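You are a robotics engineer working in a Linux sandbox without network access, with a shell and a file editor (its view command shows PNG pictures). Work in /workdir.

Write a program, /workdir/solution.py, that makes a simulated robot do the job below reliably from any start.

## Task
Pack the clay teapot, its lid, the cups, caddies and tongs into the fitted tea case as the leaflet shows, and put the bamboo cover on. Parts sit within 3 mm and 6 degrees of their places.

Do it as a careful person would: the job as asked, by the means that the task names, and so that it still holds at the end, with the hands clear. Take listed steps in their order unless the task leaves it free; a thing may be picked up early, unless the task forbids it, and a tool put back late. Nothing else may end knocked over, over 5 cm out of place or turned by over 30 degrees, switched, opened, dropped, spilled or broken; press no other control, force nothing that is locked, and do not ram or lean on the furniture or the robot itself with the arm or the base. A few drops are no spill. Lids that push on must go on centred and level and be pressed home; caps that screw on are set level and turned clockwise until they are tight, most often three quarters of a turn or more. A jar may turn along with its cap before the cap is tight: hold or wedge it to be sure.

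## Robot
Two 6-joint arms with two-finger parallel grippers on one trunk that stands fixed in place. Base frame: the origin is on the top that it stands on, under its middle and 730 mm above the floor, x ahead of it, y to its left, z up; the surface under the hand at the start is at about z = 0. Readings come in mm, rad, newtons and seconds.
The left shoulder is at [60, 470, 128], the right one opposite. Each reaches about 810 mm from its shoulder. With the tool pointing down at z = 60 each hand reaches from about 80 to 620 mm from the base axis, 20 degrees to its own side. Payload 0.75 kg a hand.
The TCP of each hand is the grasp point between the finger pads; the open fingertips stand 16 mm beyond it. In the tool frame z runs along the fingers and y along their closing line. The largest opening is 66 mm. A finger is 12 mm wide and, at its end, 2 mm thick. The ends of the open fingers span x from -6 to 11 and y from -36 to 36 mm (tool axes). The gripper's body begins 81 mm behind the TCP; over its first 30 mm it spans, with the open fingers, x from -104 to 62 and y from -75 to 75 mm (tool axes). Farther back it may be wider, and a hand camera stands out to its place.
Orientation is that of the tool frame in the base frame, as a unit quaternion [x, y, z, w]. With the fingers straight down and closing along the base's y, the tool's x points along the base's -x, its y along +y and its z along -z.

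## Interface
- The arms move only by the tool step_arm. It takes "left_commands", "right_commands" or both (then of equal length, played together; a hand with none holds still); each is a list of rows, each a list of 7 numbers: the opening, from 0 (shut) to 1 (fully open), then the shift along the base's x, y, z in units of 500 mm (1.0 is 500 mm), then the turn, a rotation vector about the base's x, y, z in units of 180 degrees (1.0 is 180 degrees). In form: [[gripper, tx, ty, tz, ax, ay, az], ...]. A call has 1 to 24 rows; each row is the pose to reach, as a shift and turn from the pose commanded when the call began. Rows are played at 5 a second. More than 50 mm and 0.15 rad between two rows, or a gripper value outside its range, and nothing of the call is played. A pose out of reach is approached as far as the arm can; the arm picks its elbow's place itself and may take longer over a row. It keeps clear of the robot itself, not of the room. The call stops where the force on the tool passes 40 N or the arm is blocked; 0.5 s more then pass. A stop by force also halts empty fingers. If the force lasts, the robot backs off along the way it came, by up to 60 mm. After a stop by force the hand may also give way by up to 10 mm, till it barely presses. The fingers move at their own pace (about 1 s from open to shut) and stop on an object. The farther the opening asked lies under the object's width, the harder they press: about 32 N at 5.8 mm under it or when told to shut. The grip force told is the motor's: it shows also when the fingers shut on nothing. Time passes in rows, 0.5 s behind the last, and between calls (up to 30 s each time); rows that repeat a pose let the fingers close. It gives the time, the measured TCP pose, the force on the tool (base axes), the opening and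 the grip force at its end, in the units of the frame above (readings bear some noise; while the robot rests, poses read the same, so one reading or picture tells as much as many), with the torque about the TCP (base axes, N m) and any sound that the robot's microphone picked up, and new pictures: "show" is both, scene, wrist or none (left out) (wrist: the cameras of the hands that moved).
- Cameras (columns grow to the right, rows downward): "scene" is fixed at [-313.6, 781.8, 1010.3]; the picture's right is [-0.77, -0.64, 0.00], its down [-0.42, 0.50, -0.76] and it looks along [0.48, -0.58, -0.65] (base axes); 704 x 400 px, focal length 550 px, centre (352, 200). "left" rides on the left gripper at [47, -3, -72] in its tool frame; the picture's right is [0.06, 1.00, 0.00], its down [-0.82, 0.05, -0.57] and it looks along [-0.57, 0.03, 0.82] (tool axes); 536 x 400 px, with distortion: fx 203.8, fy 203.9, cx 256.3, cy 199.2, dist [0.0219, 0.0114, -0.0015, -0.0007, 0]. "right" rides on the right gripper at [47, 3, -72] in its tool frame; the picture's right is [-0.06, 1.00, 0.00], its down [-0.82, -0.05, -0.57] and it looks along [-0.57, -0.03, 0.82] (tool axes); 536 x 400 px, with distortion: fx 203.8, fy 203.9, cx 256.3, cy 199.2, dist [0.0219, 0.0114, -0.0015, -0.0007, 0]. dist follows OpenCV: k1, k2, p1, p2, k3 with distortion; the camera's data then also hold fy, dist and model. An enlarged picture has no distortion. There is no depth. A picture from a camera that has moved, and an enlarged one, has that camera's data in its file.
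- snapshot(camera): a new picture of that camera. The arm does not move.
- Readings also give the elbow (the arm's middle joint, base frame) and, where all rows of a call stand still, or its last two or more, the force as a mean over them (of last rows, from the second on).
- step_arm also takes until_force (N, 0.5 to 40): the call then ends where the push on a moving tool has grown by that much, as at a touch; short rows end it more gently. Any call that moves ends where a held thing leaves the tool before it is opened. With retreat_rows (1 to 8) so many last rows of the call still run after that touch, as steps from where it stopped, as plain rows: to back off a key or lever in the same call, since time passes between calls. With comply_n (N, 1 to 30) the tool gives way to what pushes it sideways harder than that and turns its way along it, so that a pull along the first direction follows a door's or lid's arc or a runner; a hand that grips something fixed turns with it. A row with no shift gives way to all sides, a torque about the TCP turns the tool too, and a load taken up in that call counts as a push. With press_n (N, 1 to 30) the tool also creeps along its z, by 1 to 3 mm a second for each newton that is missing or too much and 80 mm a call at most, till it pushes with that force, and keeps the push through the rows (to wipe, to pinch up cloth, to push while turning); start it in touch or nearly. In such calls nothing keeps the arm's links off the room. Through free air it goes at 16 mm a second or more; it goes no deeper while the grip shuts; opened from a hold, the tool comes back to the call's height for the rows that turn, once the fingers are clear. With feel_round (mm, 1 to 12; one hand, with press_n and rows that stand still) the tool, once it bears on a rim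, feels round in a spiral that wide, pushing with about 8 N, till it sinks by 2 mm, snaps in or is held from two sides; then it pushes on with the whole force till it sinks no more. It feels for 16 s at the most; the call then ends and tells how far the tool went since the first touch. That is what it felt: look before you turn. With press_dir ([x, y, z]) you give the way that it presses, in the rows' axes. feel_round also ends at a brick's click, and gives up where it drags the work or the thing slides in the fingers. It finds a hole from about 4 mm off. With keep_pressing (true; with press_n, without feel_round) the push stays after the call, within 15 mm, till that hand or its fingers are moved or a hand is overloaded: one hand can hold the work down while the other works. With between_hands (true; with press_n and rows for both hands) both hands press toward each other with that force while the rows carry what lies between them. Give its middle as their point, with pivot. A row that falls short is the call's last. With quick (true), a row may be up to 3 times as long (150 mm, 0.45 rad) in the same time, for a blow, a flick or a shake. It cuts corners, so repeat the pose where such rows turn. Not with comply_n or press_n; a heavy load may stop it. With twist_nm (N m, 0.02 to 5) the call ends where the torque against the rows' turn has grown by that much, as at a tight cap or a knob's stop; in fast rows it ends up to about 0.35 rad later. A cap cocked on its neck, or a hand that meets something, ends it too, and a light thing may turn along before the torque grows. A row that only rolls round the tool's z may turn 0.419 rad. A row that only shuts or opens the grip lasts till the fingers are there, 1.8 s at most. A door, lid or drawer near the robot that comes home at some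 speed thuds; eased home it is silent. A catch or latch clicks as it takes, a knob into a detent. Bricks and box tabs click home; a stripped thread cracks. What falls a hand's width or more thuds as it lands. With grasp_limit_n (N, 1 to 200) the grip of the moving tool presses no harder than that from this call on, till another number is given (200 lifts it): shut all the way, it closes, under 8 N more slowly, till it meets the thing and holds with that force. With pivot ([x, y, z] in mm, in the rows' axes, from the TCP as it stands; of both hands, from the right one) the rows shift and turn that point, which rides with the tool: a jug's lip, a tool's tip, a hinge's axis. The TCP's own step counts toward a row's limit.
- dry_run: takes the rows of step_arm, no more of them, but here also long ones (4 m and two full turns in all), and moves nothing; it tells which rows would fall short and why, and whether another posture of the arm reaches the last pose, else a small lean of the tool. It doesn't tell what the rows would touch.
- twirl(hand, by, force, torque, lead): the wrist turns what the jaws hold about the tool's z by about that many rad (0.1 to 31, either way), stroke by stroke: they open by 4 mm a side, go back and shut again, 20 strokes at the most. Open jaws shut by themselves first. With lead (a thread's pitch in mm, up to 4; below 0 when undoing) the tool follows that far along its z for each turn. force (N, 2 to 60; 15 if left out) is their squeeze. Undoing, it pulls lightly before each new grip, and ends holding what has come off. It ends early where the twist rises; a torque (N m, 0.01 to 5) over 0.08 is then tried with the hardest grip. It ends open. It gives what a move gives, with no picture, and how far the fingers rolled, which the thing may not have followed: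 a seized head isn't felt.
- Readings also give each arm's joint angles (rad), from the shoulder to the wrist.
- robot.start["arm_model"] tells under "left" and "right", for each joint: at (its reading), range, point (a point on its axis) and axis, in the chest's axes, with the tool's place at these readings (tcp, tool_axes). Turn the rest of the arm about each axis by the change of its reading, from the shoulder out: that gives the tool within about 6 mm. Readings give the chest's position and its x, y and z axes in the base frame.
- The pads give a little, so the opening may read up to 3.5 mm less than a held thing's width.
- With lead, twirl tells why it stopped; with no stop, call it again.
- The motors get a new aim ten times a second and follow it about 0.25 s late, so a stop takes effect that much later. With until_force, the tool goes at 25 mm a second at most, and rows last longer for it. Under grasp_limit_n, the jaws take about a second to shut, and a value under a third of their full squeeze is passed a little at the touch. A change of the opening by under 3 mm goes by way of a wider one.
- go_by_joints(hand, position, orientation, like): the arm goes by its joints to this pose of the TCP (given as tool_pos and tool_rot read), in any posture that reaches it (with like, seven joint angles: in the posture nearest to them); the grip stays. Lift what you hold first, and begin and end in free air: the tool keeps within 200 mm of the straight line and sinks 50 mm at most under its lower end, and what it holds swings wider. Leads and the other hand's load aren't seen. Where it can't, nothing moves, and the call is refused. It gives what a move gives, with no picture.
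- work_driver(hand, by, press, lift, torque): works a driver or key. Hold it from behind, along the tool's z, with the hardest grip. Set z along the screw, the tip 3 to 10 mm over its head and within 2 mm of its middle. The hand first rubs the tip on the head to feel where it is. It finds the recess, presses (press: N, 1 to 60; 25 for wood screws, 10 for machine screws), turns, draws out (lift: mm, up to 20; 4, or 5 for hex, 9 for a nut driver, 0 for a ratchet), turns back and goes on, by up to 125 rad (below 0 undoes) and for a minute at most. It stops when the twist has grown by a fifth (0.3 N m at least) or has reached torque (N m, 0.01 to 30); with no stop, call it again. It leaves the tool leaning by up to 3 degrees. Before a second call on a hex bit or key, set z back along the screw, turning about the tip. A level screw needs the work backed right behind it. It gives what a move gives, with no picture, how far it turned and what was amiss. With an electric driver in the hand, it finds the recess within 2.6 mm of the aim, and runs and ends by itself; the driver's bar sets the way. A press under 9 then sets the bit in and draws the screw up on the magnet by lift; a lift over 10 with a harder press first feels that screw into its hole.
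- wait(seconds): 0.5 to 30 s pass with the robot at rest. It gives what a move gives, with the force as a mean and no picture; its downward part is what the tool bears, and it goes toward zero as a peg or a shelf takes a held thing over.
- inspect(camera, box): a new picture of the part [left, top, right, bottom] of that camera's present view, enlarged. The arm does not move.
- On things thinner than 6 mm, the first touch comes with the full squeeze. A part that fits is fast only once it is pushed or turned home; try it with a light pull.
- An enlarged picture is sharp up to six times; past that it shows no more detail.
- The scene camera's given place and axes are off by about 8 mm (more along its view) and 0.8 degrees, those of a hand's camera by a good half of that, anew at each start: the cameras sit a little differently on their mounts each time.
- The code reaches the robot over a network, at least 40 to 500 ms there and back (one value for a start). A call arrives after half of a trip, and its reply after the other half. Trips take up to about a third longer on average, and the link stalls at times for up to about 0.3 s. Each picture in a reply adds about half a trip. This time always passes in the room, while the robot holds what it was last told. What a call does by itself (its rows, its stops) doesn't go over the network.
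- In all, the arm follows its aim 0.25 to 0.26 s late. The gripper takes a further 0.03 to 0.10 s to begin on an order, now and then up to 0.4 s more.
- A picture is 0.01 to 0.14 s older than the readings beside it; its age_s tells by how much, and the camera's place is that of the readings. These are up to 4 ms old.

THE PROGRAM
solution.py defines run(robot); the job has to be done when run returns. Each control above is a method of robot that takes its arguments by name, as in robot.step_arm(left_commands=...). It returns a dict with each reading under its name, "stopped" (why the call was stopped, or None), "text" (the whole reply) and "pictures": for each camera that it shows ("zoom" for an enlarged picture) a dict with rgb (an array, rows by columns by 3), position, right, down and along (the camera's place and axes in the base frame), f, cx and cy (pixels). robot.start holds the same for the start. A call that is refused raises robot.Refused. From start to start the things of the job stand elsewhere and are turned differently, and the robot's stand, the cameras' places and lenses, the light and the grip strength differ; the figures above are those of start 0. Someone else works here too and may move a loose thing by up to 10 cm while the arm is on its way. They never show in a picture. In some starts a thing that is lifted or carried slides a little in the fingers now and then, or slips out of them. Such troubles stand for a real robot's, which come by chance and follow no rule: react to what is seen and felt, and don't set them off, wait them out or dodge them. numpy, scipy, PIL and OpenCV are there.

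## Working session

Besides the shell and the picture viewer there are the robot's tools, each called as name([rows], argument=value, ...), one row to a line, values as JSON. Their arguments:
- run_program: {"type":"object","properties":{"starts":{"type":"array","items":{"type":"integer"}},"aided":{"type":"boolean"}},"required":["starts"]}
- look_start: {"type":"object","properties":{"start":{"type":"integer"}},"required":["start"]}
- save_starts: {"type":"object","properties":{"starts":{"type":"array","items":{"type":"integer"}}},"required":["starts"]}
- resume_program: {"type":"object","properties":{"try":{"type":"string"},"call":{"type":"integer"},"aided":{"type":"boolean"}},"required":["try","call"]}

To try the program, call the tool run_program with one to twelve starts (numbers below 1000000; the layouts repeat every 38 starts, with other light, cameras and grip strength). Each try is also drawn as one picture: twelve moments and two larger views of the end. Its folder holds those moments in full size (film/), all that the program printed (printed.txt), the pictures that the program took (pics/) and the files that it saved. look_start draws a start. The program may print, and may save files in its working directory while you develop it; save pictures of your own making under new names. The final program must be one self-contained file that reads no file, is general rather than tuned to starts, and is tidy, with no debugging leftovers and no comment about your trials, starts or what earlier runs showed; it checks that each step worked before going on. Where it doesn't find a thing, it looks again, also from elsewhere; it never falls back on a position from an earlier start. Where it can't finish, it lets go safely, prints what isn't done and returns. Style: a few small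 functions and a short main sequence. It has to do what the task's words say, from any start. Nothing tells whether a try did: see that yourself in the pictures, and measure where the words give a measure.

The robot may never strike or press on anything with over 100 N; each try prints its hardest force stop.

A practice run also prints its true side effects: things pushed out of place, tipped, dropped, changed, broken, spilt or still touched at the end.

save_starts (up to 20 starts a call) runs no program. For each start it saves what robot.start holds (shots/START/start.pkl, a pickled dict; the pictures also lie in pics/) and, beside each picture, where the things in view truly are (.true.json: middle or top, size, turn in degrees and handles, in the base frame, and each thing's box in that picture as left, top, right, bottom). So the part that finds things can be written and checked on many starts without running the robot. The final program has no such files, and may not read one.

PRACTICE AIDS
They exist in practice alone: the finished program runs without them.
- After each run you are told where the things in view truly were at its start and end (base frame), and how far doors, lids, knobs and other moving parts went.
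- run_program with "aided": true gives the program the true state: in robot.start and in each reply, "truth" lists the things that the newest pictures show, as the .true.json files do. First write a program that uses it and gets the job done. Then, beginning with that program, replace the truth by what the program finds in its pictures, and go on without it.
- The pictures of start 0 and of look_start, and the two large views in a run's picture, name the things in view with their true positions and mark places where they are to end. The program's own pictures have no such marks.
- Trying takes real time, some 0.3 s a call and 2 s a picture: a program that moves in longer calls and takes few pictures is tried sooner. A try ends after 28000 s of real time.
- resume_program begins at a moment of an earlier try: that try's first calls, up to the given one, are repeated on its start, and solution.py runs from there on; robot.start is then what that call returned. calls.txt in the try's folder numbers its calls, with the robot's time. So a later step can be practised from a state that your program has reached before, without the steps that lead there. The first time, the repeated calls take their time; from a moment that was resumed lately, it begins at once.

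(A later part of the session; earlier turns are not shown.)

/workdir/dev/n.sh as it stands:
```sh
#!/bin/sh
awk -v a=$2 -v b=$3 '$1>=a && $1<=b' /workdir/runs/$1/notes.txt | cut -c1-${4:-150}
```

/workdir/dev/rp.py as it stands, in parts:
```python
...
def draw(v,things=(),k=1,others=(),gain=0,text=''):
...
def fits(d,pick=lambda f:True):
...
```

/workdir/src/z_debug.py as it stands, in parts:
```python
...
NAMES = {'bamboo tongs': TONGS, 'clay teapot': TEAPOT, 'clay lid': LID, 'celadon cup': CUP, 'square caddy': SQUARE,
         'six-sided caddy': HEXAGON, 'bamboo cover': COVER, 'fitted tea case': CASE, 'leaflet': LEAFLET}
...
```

```bash
cd /workdir; grep -h -B1 "sit right" runs/012*/notes.txt | grep CHECK | cut -c1-150; echo; grep -h "CHECK cover" runs/012*/notes.txt | cut -c1-150; grep -c "glide insert" runs/012*/notes.txt | paste -sd' '; grep -v "^[0-9]* 10 " dev/t5a.txt | cut -c1-120| uniq | head -30; wc -l dev/t5a.txt
```

```text
182 CHECK lid 0.73 (0.2 -0.7 -1.9 | 1.5 0.9 0.2) miss (2.3 -0.6 -0.6 | 1.1 0.9 0.5) TRUE(1.8 -0.2 0.0 tilt 0)
350 CHECK square caddy 0.35 (-2.7 0.2 -11.6 | -0.2 -2.5 2.9) miss (3.1 -2.2 -7.6 | -0.9 -3.7 3.2) TRUE(9.9 -0.2 4.0 tilt 44)
177 CHECK lid 0.66 (1.0 -1.2 -0.3 | -0.0 2.4 -0.2) miss (1.0 -1.9 -0.4 | 0.1 2.3 -0.2) TRUE(0.0 -1.0 0.0 tilt 0)
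206 CHECK lid 0.67 (2.4 1.6 -4.0 | 1.0 0.3 -0.0) miss (2.1 1.4 -3.2 | 0.6 0.2 -0.3) TRUE(0.0 0.0 0.0 tilt 0)
236 CHECK lid 0.73 (-2.4 1.5 -1.7 | 0.0 -0.3 0.1) miss (-2.2 1.1 -1.0 | -0.2 -0.4 0.0) TRUE(0.0 1.0 0.0 tilt 0)
131 CHECK tongs 0.77 (-0.2 1.1 -1.7 | 6.6 -0.4 0.2) miss (-1.1 2.7 -1.0 | 6.7 -0.1 0.3) TRUE(0.9 0.7 0.0 tilt 0)
301 CHECK cup 0.72 (0.0 1.5 -3.2 | 0.3 -0.5 -0.5) miss (1.8 1.7 -1.8 | 0.5 -0.3 -0.8) TRUE(1.3 -0.3 0.0 tilt 0)
119 CHECK tongs 0.88 (-0.4 -0.8 0.9 | -4.3 -0.4 0.2) miss (-0.2 -1.7 2.2 | -4.3 -0.7 0.4) TRUE(-0.3 0.2 0.0 tilt 0)
215 CHECK lid 0.68 (-1.4 -1.4 -4.8 | -1.3 1.9 0.1) miss (-0.5 -1.9 -3.1 | -1.3 2.1 0.1) TRUE(0.5 0.7 0.0 tilt 0)
469 CHECK cover 0.75 (-1.8 -0.4 -2.0 | -0.4 0.0 0.1) miss (-2.1 -0.1 -2.2 | -0.3 0.2 0.2) TRUE(-1.3 -0.6 0.8 tilt 0)
117 CHECK tongs 0.97 (0.2 1.7 -4.6 | 2.0 1.3 -0.0) miss (1.4 0.3 -3.7 | 2.2 1.0 -0.5) TRUE(0.6 0.0 0.0 tilt 0)
308 CHECK cup 0.89 (0.0 -0.7 -0.9 | -0.4 0.3 0.3) miss (2.0 -0.7 -0.5 | -0.4 0.4 0.1) TRUE(2.4 -1.0 0.0 tilt 0)

442 CHECK cover 0.80 (1.4 0.9 -1.4 | 0.4 -0.1 -0.1) miss (1.6 0.6 -2.0 | 0.3 -0.0 -0.1) TRUE(-0.1 1.0 0.8 tilt 0)
573 CHECK cover 0.77 (-1.6 -0.3 -3.0 | -0.7 0.2 -0.1) miss (-0.6 0.3 -2.1 | -0.5 0.0 -0.2) TRUE(1.0 -0.1 0.8 tilt 0)
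432 CHECK cover 0.75 (-0.6 0.0 -2.9 | 0.3 -0.1 0.2) miss (-0.2 -0.1 -2.3 | 0.2 -0.1 0.1) TRUE(-1.0 -0.1 0.8 tilt 0)
491 CHECK cover 0.78 (-0.1 -0.0 -2.4 | -0.1 -0.1 0.1) miss (0.3 0.3 -1.8 | 0.1 -0.1 0.0) TRUE(-1.0 0.0 0.8 tilt 0)
413 CHECK cover 0.79 (-0.9 0.2 -0.8 | -0.1 0.1 -0.1) miss (-1.4 -0.2 -1.7 | -0.3 0.1 -0.0) TRUE(0.0 0.0 0.8 tilt 0)
463 CHECK cover 0.78 (-1.8 0.3 -1.7 | -0.3 0.0 0.1) miss (-1.0 -0.3 -1.8 | -0.5 -0.1 0.1) TRUE(1.0 0.1 0.8 tilt 0)
467 CHECK cover 0.74 (2.0 0.2 -1.4 | 0.1 -0.1 0.1) miss (2.0 0.3 -1.7 | 0.2 -0.2 0.2) TRUE(1.0 -0.1 0.8 tilt 0)
469 CHECK cover 0.75 (-1.8 -0.4 -2.0 | -0.4 0.0 0.1) miss (-2.1 -0.1 -2.2 | -0.3 0.2 0.2) TRUE(-1.3 -0.6 0.8 tilt 0)
505 CHECK cover 0.74 (-1.0 -0.3 -1.9 | -0.2 -0.1 0.1) miss (-1.2 -1.0 -2.5 | -0.3 0.1 0.2) TRUE(-0.3 -0.9 0.8 tilt 0)
438 CHECK cover 0.80 (2.2 0.8 -1.6 | 0.3 -0.1 -0.1) miss (2.0 1.4 -1.2 | 0.5 -0.1 0.0) TRUE(-0.1 1.0 0.8 tilt 0)
runs/012_start42/notes.txt:0 runs/012_start45/notes.txt:1 runs/012_start49/notes.txt:2 runs/012_start50/notes.txt:0 runs/012_start51/notes.txt:0 runs/012_start53/notes.txt:0 runs/012_start55/notes.txt:0 runs/012_start61/notes.txt:2 runs/012_start64/notes.txt:0 runs/012_start65/notes.txt:0 runs/012_start70/notes.txt:0 runs/012_start72/notes.txt:0
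12 31 [] 48
28 [12, 6, 7] 10 ['teapot left lean -40.00 '] 22
cover: no hand can reach it
4 the cover cannot be packed 629 [] 77
tongs: no hand can reach it
6 the tongs cannot be packed 950 [] 69
12 21 ['tongs right lean -40.00 ', 'tongs right lean -40.00 '] 18
cover: no hand can reach it
13 the cover cannot be packed 529 [] 69
83 dev/t5a.txt
```

```bash
cd /workdir; dev/n.sh 012_start50 80 165 190 | grep -v "PLAN tongs$" | head -60
```

```text
87 misses [4.5 2.9 2.6 2.6 6.4 1.9 1.6 2.6 1.8 1.9 2.3 1.6 2.6 3.  2.  3.3 2.7 1.7 1.2 2.1 0.9 2.3] [320.87 -16.97  -1.55]
87 misses [4.5 2.9 2.6 2.6 6.4 1.9 1.6 2.6 1.8 1.9 2.3 1.6 2.6 3.  2.  3.3 2.7 1.7 1.2 2.1 0.9 2.3] [320.87 -16.97  -1.55]
87 FOUND leaflet 0.84 [ 638. -206.  136.] (-5.0 2.8 3.9 | -0.2 0.0 -0.3)
87 FOUND cover 0.84 [577. 260.  55.] (4.7 0.3 -0.6 | 0.3 0.3 -179.9)
87 FOUND teapot 0.75 [179. 160.  29.] (2.3 -1.0 -1.1 | 0.2 0.2 0.2)
87 FOUND lid 0.86 [306. 215.  13.] (-3.0 0.6 -0.4 | 0.1 0.0 163.2)
87 FOUND cup 0.88 [ 153. -188.   18.] (-2.0 -1.7 -0.6 | -0.1 -0.1 -125.2)
87 FOUND cup 0.87 [181.  28.  18.] (2.8 -1.2 -1.2 | -0.3 0.1 -26.5)
87 FOUND cup 0.81 [ 374. -243.   18.] (3.8 1.7 -0.8 | -0.1 0.0 54.6)
87 FOUND cup 0.77 [ 239. -291.   19.] (-2.3 3.1 -0.4 | 0.1 -0.0 104.9)
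87 FOUND six-sided caddy 0.95 [ 383. -331.   30.] (-3.4 2.5 -0.9 | 0.2 -0.2 178.1)
87 FOUND square caddy 0.61 [167. -83.  30.] (-2.6 1.3 -1.4 | 0.2 -0.1 -89.7)
87 FOUND tongs 0.84 [457.  -9.   8.] (1.3 -4.4 -1.0 | -0.3 0.1 0.0)
88 PLAN tongs right lean -20.00 [ 0.86  0.69  1.24 -0.01  0.86  0.01] [ 0.81  0.78  1.08  0.1   0.95 -0.28]
89 PLAN tongs right lean -20.00 [ 0.86  0.69  1.24 -0.01  0.86  0.01] [ 0.72  0.63  1.35  0.15  0.83 -0.4 ]
90 PLAN tongs right lean 10.00 [0.76 0.9  0.81 0.05 1.26 2.85] [ 1.15  0.76  1.03 -0.08  1.51 -0.44]
95  see tongs 0.88 (1.8 0.8 1.5 | -0.5 -0.0 0.1)
96   glide take 65.52 (-0.5 0.7 -0.4 | 0.1 -0.1 -0.1) [-11.3, -13.1, -0.5]
97  see tongs 0.86 (-1.0 -0.4 0.3 | -0.4 -0.0 -0.0)
98   glide take 37.64 (-0.7 0.8 -1.0 | -0.0 -0.3 -0.2) [-11.2, -13.7, 0.8]
99  see tongs 0.82 (0.2 0.3 -0.0 | 0.0 0.1 -0.1)
100   glide take 28.26 (-0.5 0.3 0.2 | 0.1 -0.2 0.0) [-12.4, -14.8, 0.7]
101   shut 12.80
102   glide take 68.44 (3.8 0.6 8.5 | -0.0 1.0 -0.2) [-0.5, -2.1, -8.6]
105   glide lower 35.63 (1.6 -0.6 0.1 | -0.1 0.3 -0.0) [3.3, 1.6, 4.4]
106   glide lower 32.96 (2.4 -0.5 1.8 | -0.1 0.4 -0.0) [-0.5, -0.2, 4.0]
107   glide lower 30.29 (1.5 0.2 1.1 | -0.2 0.0 -0.0) [4.0, 2.4, 4.7]
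108   glide lower 27.63 (-1.1 0.1 -0.7 | 0.1 -0.1 -0.1) [-12.5, -11.3, 1.5]
110   glide release 89.66 (2.9 -0.3 3.8 | -0.2 0.3 0.1) [13.7, 11.3, -2.5]
112 PLAN tongs right lean 10.00 [0.77 0.9  0.81 0.05 1.26 2.85] [ 1.15  0.76  1.03 -0.08  1.51 -0.44]
116  see tongs 0.85 (-1.0 1.4 -0.5 | 0.0 -0.1 0.2)
117   glide take 66.16 (2.2 -0.3 -3.6 | -0.1 0.2 -0.1) [4.2, 4.4, 4.7]
118  see tongs 0.83 (-0.5 -0.3 -0.4 | -0.4 -0.1 -0.0)
119   glide take 36.22 (0.5 1.1 -0.5 | -0.1 0.2 0.2) [4.9, 3.5, 4.4]
120  see tongs 0.94 (0.6 -0.0 0.5 | 0.1 -0.2 0.1)
121   glide take 26.92 (-1.5 0.8 2.7 | -0.2 -0.0 -0.0) [-4.3, -3.4, 3.0]
122   shut 15.90
123   glide take 63.54 (-3.1 -1.5 10.4 | 0.5 -1.0 0.2) [-2.1, -2.6, -8.0]
124 REPLY dry_run None ['right hand would fall short: row 14, 15, 16 (row 14: joint 6 at its end (1 is at the shoulder); short by 8.0 mm and 3.089 rad; another posture of the arm reaches the
125 REPLY step_arm stopped in row 1 (right hand): the held thing left the tool; the commanded pose is now the measured one ["right joints allow a turn about the tool's z of: [0.175, -5.934]"
125 TROUBLE the fingers do not hold it ['insert', 'travel', 'follow', 'play']
127   glide back_off 106.20 (3.0 -0.0 -4.2 | -0.3 1.1 0.3) [-1.5, -1.6, -7.4]
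136 REPLY dry_run None ['right hand would fall short: row 16 (row 16: joint 6 at its end (1 is at the shoulder); short by 1.0 mm and 0.524 rad; another posture of the arm reaches the last po
139 FOUND tongs 0.71 [527. 546.   9.] (324.3 317.3 0.0 | -0.0 0.0 -1.3)
140 PLAN tongs left lean -10.00 [ 0.08  0.41  1.7   0.15  0.91 -0.86] [-1.07  0.48  1.52 -0.1   0.98  0.52]
141 REPLY dry_run None ['right hand would fall short: row 15 (row 15: joint 6 at its end (1 is at the shoulder); short by 14.0 mm and 3.386 rad; another posture of the arm reaches the last p
146  see tongs 0.02 (3.5 1.7 -0.0 | -0.0 0.0 -1.2)
146 TROUBLE the tongs is not where it should be ['pack', 'bring', 'take', 'see']
148   glide back_off 139.39 (1.6 -1.5 2.9 | -0.3 0.4 0.0) [-0.8, -0.4, -7.5]
156 REPLY dry_run None ['left hand would fall short: row 15 (row 15: joint 6 at its end (1 is at the shoulder); short by 2.0 mm and 0.454 rad; another posture of the arm reaches the last pos
159 FOUND tongs 0.22 [514. 581.   9.] (342.7 350.1 -0.1 | 0.4 -0.1 -47.7)
160 REPLY dry_run None ['left hand would fall short: row 15, 16, 17 (row 15: joint 6 at its end (1 is at the shoulder); short by 6.0 mm and 2.985 rad; another posture of the arm reaches the 
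```

```bash
cd /workdir; dev/n.sh 012_start70 117 215 150 | grep -v "PLAN tongs$\|dry_run\|glide lower" | head -50; dev/n.sh 012_start55 80 215 150 | tail -22 | head -8
```

```text
117  see case 0.77 (-0.1 0.7 0.1 | -0.2 -0.1 0.2)
117 CHECK tongs 0.97 (0.2 1.7 -4.6 | 2.0 1.3 -0.0) miss (1.4 0.3 -3.7 | 2.2 1.0 -0.5) TRUE(0.6 0.0 0.0 tilt 0)
117 TROUBLE it does not sit right ['run', 'pack', 'bring', 'check']
119   glide back_off 159.50 (-0.4 1.4 -0.7 | -0.0 0.0 -0.0) [-0.2, 0.6, -7.2]
121 PLAN tongs left lean -10.00 [-1.34  0.22  1.96  0.02  0.8   0.1 ] [-1.31  0.2   1.98 -0.03  0.79  0.15]
124  see tongs 0.85 (-0.3 0.3 0.6 | 0.6 0.0 0.1)
125   glide take 80.29 (0.0 -1.0 -1.0 | 0.1 0.2 -0.3) [1.3, -1.5, 5.2]
126  see tongs 0.78 (1.1 0.2 0.1 | 0.8 -0.0 -0.0)
127   glide take 50.74 (0.5 -1.3 0.5 | 0.1 -0.2 0.1) [1.2, -2.2, 5.5]
128  see tongs 0.64 (-0.1 -0.4 0.6 | 0.1 -0.0 -0.1)
129   glide take 41.41 (0.3 -0.8 0.5 | -0.1 -0.2 -0.2) [-0.5, -1.0, 7.4]
130   shut 23.50
131 TROUBLE the fingers do not hold it ['take', 'glide', 'follow', 'play']
133   glide back_off 134.33 (-1.1 1.1 -0.4 | -0.2 -0.2 -0.1) [-0.5, -0.8, -7.6]
144 FOUND tongs 0.32 [ 198. -572.    8.] (633.9 -38.3 -16.8 | 0.0 0.1 77.8)
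182 FOUND tongs 0.45 [ 268. -583.    9.] (653.3 29.7 -16.2 | 0.0 -0.0 -95.2)
183 PLAN tongs right lean -10.00 [-0.64 -0.28  2.62  0.17  0.67 -0.8 ] [ 1.35  0.56  1.38  0.07  1.04 -0.38]
186  see tongs 0.19 (-0.7 2.5 0.2 | 0.0 0.0 0.6)
186 TROUBLE the tongs is not where it should be ['pack', 'bring', 'take', 'see']
188   glide back_off 140.19 (-0.0 -2.0 -1.1 | 0.7 -0.3 0.1) [1.4, -2.5, -7.8]
199 FOUND tongs 0.22 [ 306. -586.    9.] (661.0 67.2 -16.0 | 0.3 -0.4 -94.9)
87 misses [3.5 3.  2.2 3.1 8.7 3.3 4.5 1.2 1.7 2.  2.6 2.4 2.6 3.3 2.  2.7 1.8 2.2 2.7 3.2 1.9 2.1] [359.47 -78.78  -1.59]
87 misses [3.5 3.  2.2 3.1 8.7 3.3 4.5 1.2 1.7 2.  2.6 2.4 2.6 3.3 2.  2.7 1.8 2.2 2.7 3.2 1.9 2.1] [359.47 -78.78  -1.59]
87 FOUND leaflet 0.27 [ -633. -1440.   133.] (1276.6 -1274.4 0.0 | 0.0 0.0 144.7)
87 CRASH Traceback (most recent call last):
```

```bash
cd /workdir; dev/n.sh 012_start45 305 480 150 | grep -v "dry_run\|see case" | head -70
```

```text
305 CHECK cup 0.69 (-0.2 0.4 -0.5 | 0.0 0.1 0.1) miss (-0.5 -1.0 0.0 | -0.3 0.2 0.3) TRUE(0.2 -1.3 0.0 tilt 0)
306 PLAN square caddy right lean 10.00 [ 0.95 -0.44  2.61 -0.06  1.13 -0.29] [ 1.04  0.39  1.58 -0.1   1.31 -0.57]
309  see square caddy 0.98 (0.4 3.1 0.6 | 0.0 -0.0 0.6)
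310   glide take 97.54 (-0.0 -0.2 -1.3 | 0.1 -0.9 0.1) [1.0, -0.8, 5.3]
311  see square caddy 0.95 (0.4 -0.1 -0.2 | 0.0 -0.3 0.5)
312   glide take 67.85 (-1.0 -0.5 -1.1 | -0.1 -0.2 0.0) [-0.3, 0.9, 6.5]
313  see square caddy 0.67 (1.0 0.1 -0.4 | 0.1 -0.6 -0.3)
314   glide take 57.65 (-0.9 -0.5 -1.0 | 0.4 0.0 -0.0) [-0.6, 0.6, 5.9]
315   shut 37.00
316   glide take 97.25 (-0.2 -0.6 -2.9 | 0.5 -1.1 0.2) [1.1, 1.6, -7.8]
319  see square caddy 0.87 (5.1 0.2 -0.7 | 0.9 -4.6 -0.1) miss (5.3 1.8 45.7 | 1.1 -4.5 -0.0) TRUE(-1.1 0.6 47.0 tilt 1)
320   glide line_up 114.93 (-1.2 0.1 2.2 | -0.3 0.3 -0.2) [-5.9, -13.1, -2.9]
321  see square caddy 0.82 (-0.1 0.3 -0.0 | 0.4 0.1 0.2) miss (0.3 0.8 42.6 | 0.8 0.3 0.3) TRUE(-2.1 -0.4 45.0 tilt 6)
322   glide line_up 99.26 (-1.1 -0.2 0.4 | -0.1 0.2 -0.2) [1.6, 0.7, 4.2]
323  see square caddy 0.81 (0.1 0.3 0.1 | 0.4 -0.0 -0.3) miss (1.0 0.3 29.1 | 0.5 0.1 -0.1) TRUE(-1.1 -0.4 31.0 tilt 5)
324   glide line_up 91.86 (-0.7 0.7 1.9 | -0.1 -0.0 -0.2) [-0.7, -3.3, 1.2]
325  see square caddy 0.85 (0.1 0.1 0.1 | 0.1 -0.2 -0.0) miss (0.4 0.9 20.0 | 0.2 -0.2 0.2) TRUE(-2.1 -0.4 22.0 tilt 5)
326   glide line_up 87.92 (-0.1 0.3 0.0 | -0.2 -0.1 -0.1) [0.2, -1.5, 4.2]
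327   glide lower 83.92 (-0.2 -0.0 -0.2 | 0.0 0.2 -0.1) [1.2, 1.5, 4.1]
328   glide lower 81.12 (-0.1 -0.2 -0.7 | -0.1 -0.1 -0.0) [0.9, 2.7, 4.2]
329   glide lower 78.32 (-0.7 -0.3 -1.6 | 0.0 -0.3 0.0) [3.5, 7.1, 10.2]
330   glide lower 75.52 (-1.1 -0.1 -4.0 | 0.3 -0.7 0.0) [2.7, 7.5, 11.7]
331   glide lower 72.72 (-0.7 0.1 -6.7 | 0.6 -0.5 0.1) [0.3, 7.5, 14.6]
332   glide insert 103.97 (-0.7 0.1 4.9 | -0.6 0.6 0.1) [-0.9, 0.2, -6.3]
333  see square caddy 0.78 (1.6 -0.4 -1.3 | 0.4 -0.5 -0.2) miss (3.4 -0.2 27.9 | 0.3 -0.4 -0.4) TRUE(-1.1 -0.4 32.0 tilt 9)
334   glide line_up 116.13 (0.4 -0.9 3.3 | -0.2 0.3 0.2) [0.4, 0.0, -7.5]
335  see square caddy 0.76 (-0.0 0.1 -0.5 | 0.3 0.0 0.1) miss (-1.6 -2.0 41.5 | 0.4 0.4 -0.1) TRUE(-6.3 -2.1 47.0 tilt 10)
336   glide line_up 100.70 (0.0 0.4 4.5 | -0.2 0.6 0.0) [2.0, 1.3, 4.3]
337  see square caddy 0.84 (0.1 0.2 0.3 | 0.0 -0.2 -0.0) miss (-1.6 -0.5 25.7 | 0.2 0.4 -0.1) TRUE(-6.1 -0.1 30.0 tilt 11)
338   glide line_up 93.02 (0.3 0.4 3.2 | -0.3 0.4 0.2) [1.1, 2.3, 4.7]
339  see square caddy 0.85 (0.0 0.1 0.2 | 0.1 -0.0 -0.0) miss (-1.4 -0.5 19.2 | 0.3 0.3 -0.3) TRUE(-6.2 -1.1 23.0 tilt 11)
340   glide line_up 89.39 (0.5 0.9 3.2 | -0.2 0.2 0.0) [6.4, 15.3, -2.1]
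341   glide lower 85.39 (-0.4 -0.3 0.1 | 0.2 -0.1 0.2) [-4.5, -10.0, -0.2]
342   glide lower 82.59 (0.3 0.1 1.0 | -0.1 0.1 0.1) [-0.4, 2.2, 4.9]
343   glide lower 79.79 (1.1 -0.2 -1.0 | -0.1 0.1 0.1) [-0.2, 1.1, 7.6]
344   glide lower 76.99 (0.0 0.1 -1.8 | -0.0 -0.0 -0.0) [3.8, 5.6, 9.4]
345   glide lower 74.19 (-0.7 -0.0 -3.8 | 0.1 -0.3 -0.0) [0.9, 4.5, 11.5]
346   glide lower 71.39 (-2.9 -0.5 -4.6 | 0.7 -1.1 -0.1) [3.2, 14.0, 15.4]
348   glide release 130.93 (-0.0 -0.8 1.7 | -0.0 0.2 -0.2) [0.7, 0.5, -6.4]
350 CHECK square caddy 0.35 (-2.7 0.2 -11.6 | -0.2 -2.5 2.9) miss (3.1 -2.2 -7.6 | -0.9 -3.7 3.2) TRUE(9.9 -0.2 4.0 tilt 44)
350 TROUBLE it does not sit right ['run', 'pack', 'bring', 'check']
352   glide back_off 180.82 (-0.8 0.4 1.2 | -0.1 0.2 -0.2) [1.0, 0.5, -6.6]
354 PLAN square caddy right lean -10.00 [ 1.02  0.34  1.67 -0.09  1.2   2.5 ] [ 1.03  0.37  1.6  -0.1   1.31  2.57]
358  see square caddy 0.15 (8.1 -0.5 -0.1 | -0.0 -0.0 -1.9)
358 TROUBLE the square caddy is not where it should be ['pack', 'bring', 'take', 'see']
360   glide back_off 173.34 (-0.0 -0.2 0.1 | -0.1 0.1 -0.4) [-0.2, -0.1, -6.0]
371 FOUND square caddy 0.32 [ 290. -106.   31.] (8.2 -2.6 -9.3 | -0.1 -0.1 -90.9)
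412 FOUND square caddy 0.57 [ 291. -121.   31.] (-6.7 -1.2 -9.2 | -0.0 -0.1 -90.4)
413 PLAN square caddy right lean -10.00 [ 0.93  0.25  1.83  0.15  0.94 -0.88] [ 0.93  0.22  1.84  0.14  0.96 -0.78]
416  see square caddy 0.41 (-1.8 5.0 0.8 | -0.0 -0.1 -1.5)
417   glide take 99.98 (0.0 0.1 -0.0 | -0.3 0.1 -0.2) [2.5, 0.9, 4.7]
418  see square caddy 0.24 (-0.1 0.7 0.3 | 0.0 0.0 0.5)
419   glide take 70.77 (-1.2 1.2 0.9 | -0.1 -0.1 0.1) [1.2, 0.9, 4.0]
420  see square caddy 0.19 (-1.9 -5.7 -0.2 | 0.0 0.0 -6.0)
420 TROUBLE the square caddy is not where it should be ['pack', 'bring', 'take', 'see']
422   glide back_off 118.46 (-0.4 1.0 5.1 | -0.6 0.5 -0.0) [0.4, 2.1, -6.8]
433 FOUND square caddy 0.33 [ 291. -124.   31.] (-9.0 -0.6 -8.8 | -0.1 -0.0 -91.8)
474 FOUND square caddy 0.57 [ 289. -124.   31.] (-9.1 1.6 -9.1 | 0.0 -0.0 -91.4)
475 PLAN square caddy right lean -10.00 [ 0.93  0.24  1.85  0.15  0.93 -0.86] [ 0.93  0.22  1.84  0.14  0.96 -0.78]
478  see square caddy 0.40 (0.3 6.9 0.7 | -0.0 0.0 -0.3)
479   glide take 99.94 (-0.2 1.2 0.7 | -0.2 -0.1 0.3) [1.5, 1.1, 5.0]
480  see square caddy 0.25 (-0.1 1.2 0.4 | -0.0 0.0 0.4)
```

```bash
cd /workdir; dev/n.sh 012_start45 318 352 150 | grep "see case"; cat > dev/t26.py <<'E'
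from rp import *
d=sys.argv[1];I=list(map(int,sys.argv[2:]));by={}
for f,v in fits('../runs/'+d,lambda f:f['i'] in I):
    by.setdefault(v.i,(v,[]))[1].append(f['T'])
ims=[draw(v,T,2)[100:700,236:836] for v,T in by.values()]
for v,T in by.values():print(v.i,[(t['centre'],t['yaw'],t['tilt'],t['foot_top_z']) for t in v.truth or [] if NAMES.get(t['name']) in [x.kind for x in T]])
ims+=[ims[0]*0]*(-len(ims)%3)
cv2.imwrite('a.png',cv2.resize(np.vstack([np.hstack(ims[k:k+3]) for k in range(0,len(ims),3)]),None,fx=.75,fy=.75,interpolation=cv2.INTER_AREA))
E
cd dev; OMP_NUM_THREADS=1 python3 t26.py 012_start45 313 319 321 333 339 350
```

```text
319  see case 0.52 (-0.8 -0.1 1.4 | -0.1 0.1 0.0)
321  see case 0.54 (-0.6 0.0 1.2 | -0.1 0.2 -0.0)
323  see case 0.50 (0.4 -0.1 1.6 | -0.1 0.1 0.0)
325  see case 0.54 (-0.2 -0.0 1.6 | -0.1 0.1 0.0)
333  see case 0.51 (0.3 0.2 1.4 | -0.1 0.0 -0.0)
335  see case 0.50 (-0.4 -0.1 1.2 | -0.1 0.2 0.0)
337  see case 0.50 (0.0 0.0 1.4 | -0.1 0.2 0.1)
339  see case 0.51 (0.0 -0.0 2.0 | -0.1 0.2 -0.1)
350  see case 0.54 (0.4 -0.2 1.4 | -0.2 0.0 0.1)
313 [([151.0, -366.0, 31.0], 74.0, 0, [0.0, 62.0])]
319 [([256.0, -33.0, 12.0], -86.0, 0, [0.0, 24.0]), ([289.0, -126.0, 88.0], 94.0, 1, [56.0, 119.0])]
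321 [([256.0, -33.0, 12.0], -86.0, 0, [0.0, 24.0]), ([290.0, -127.0, 86.0], 95.0, 6, [53.0, 119.0])]
333 [([256.0, -33.0, 12.0], -86.0, 0, [0.0, 24.0]), ([290.0, -126.0, 73.0], 94.0, 9, [39.0, 107.0])]
339 [([256.0, -33.0, 12.0], -86.0, 0, [0.0, 24.0]), ([291.0, -131.0, 64.0], 94.0, 11, [30.0, 99.0])]
350 [([256.0, -33.0, 12.0], -86.0, 0, [0.0, 24.0]), ([289.0, -115.0, 45.0], 99.0, 44, [9.0, 80.0])]
```

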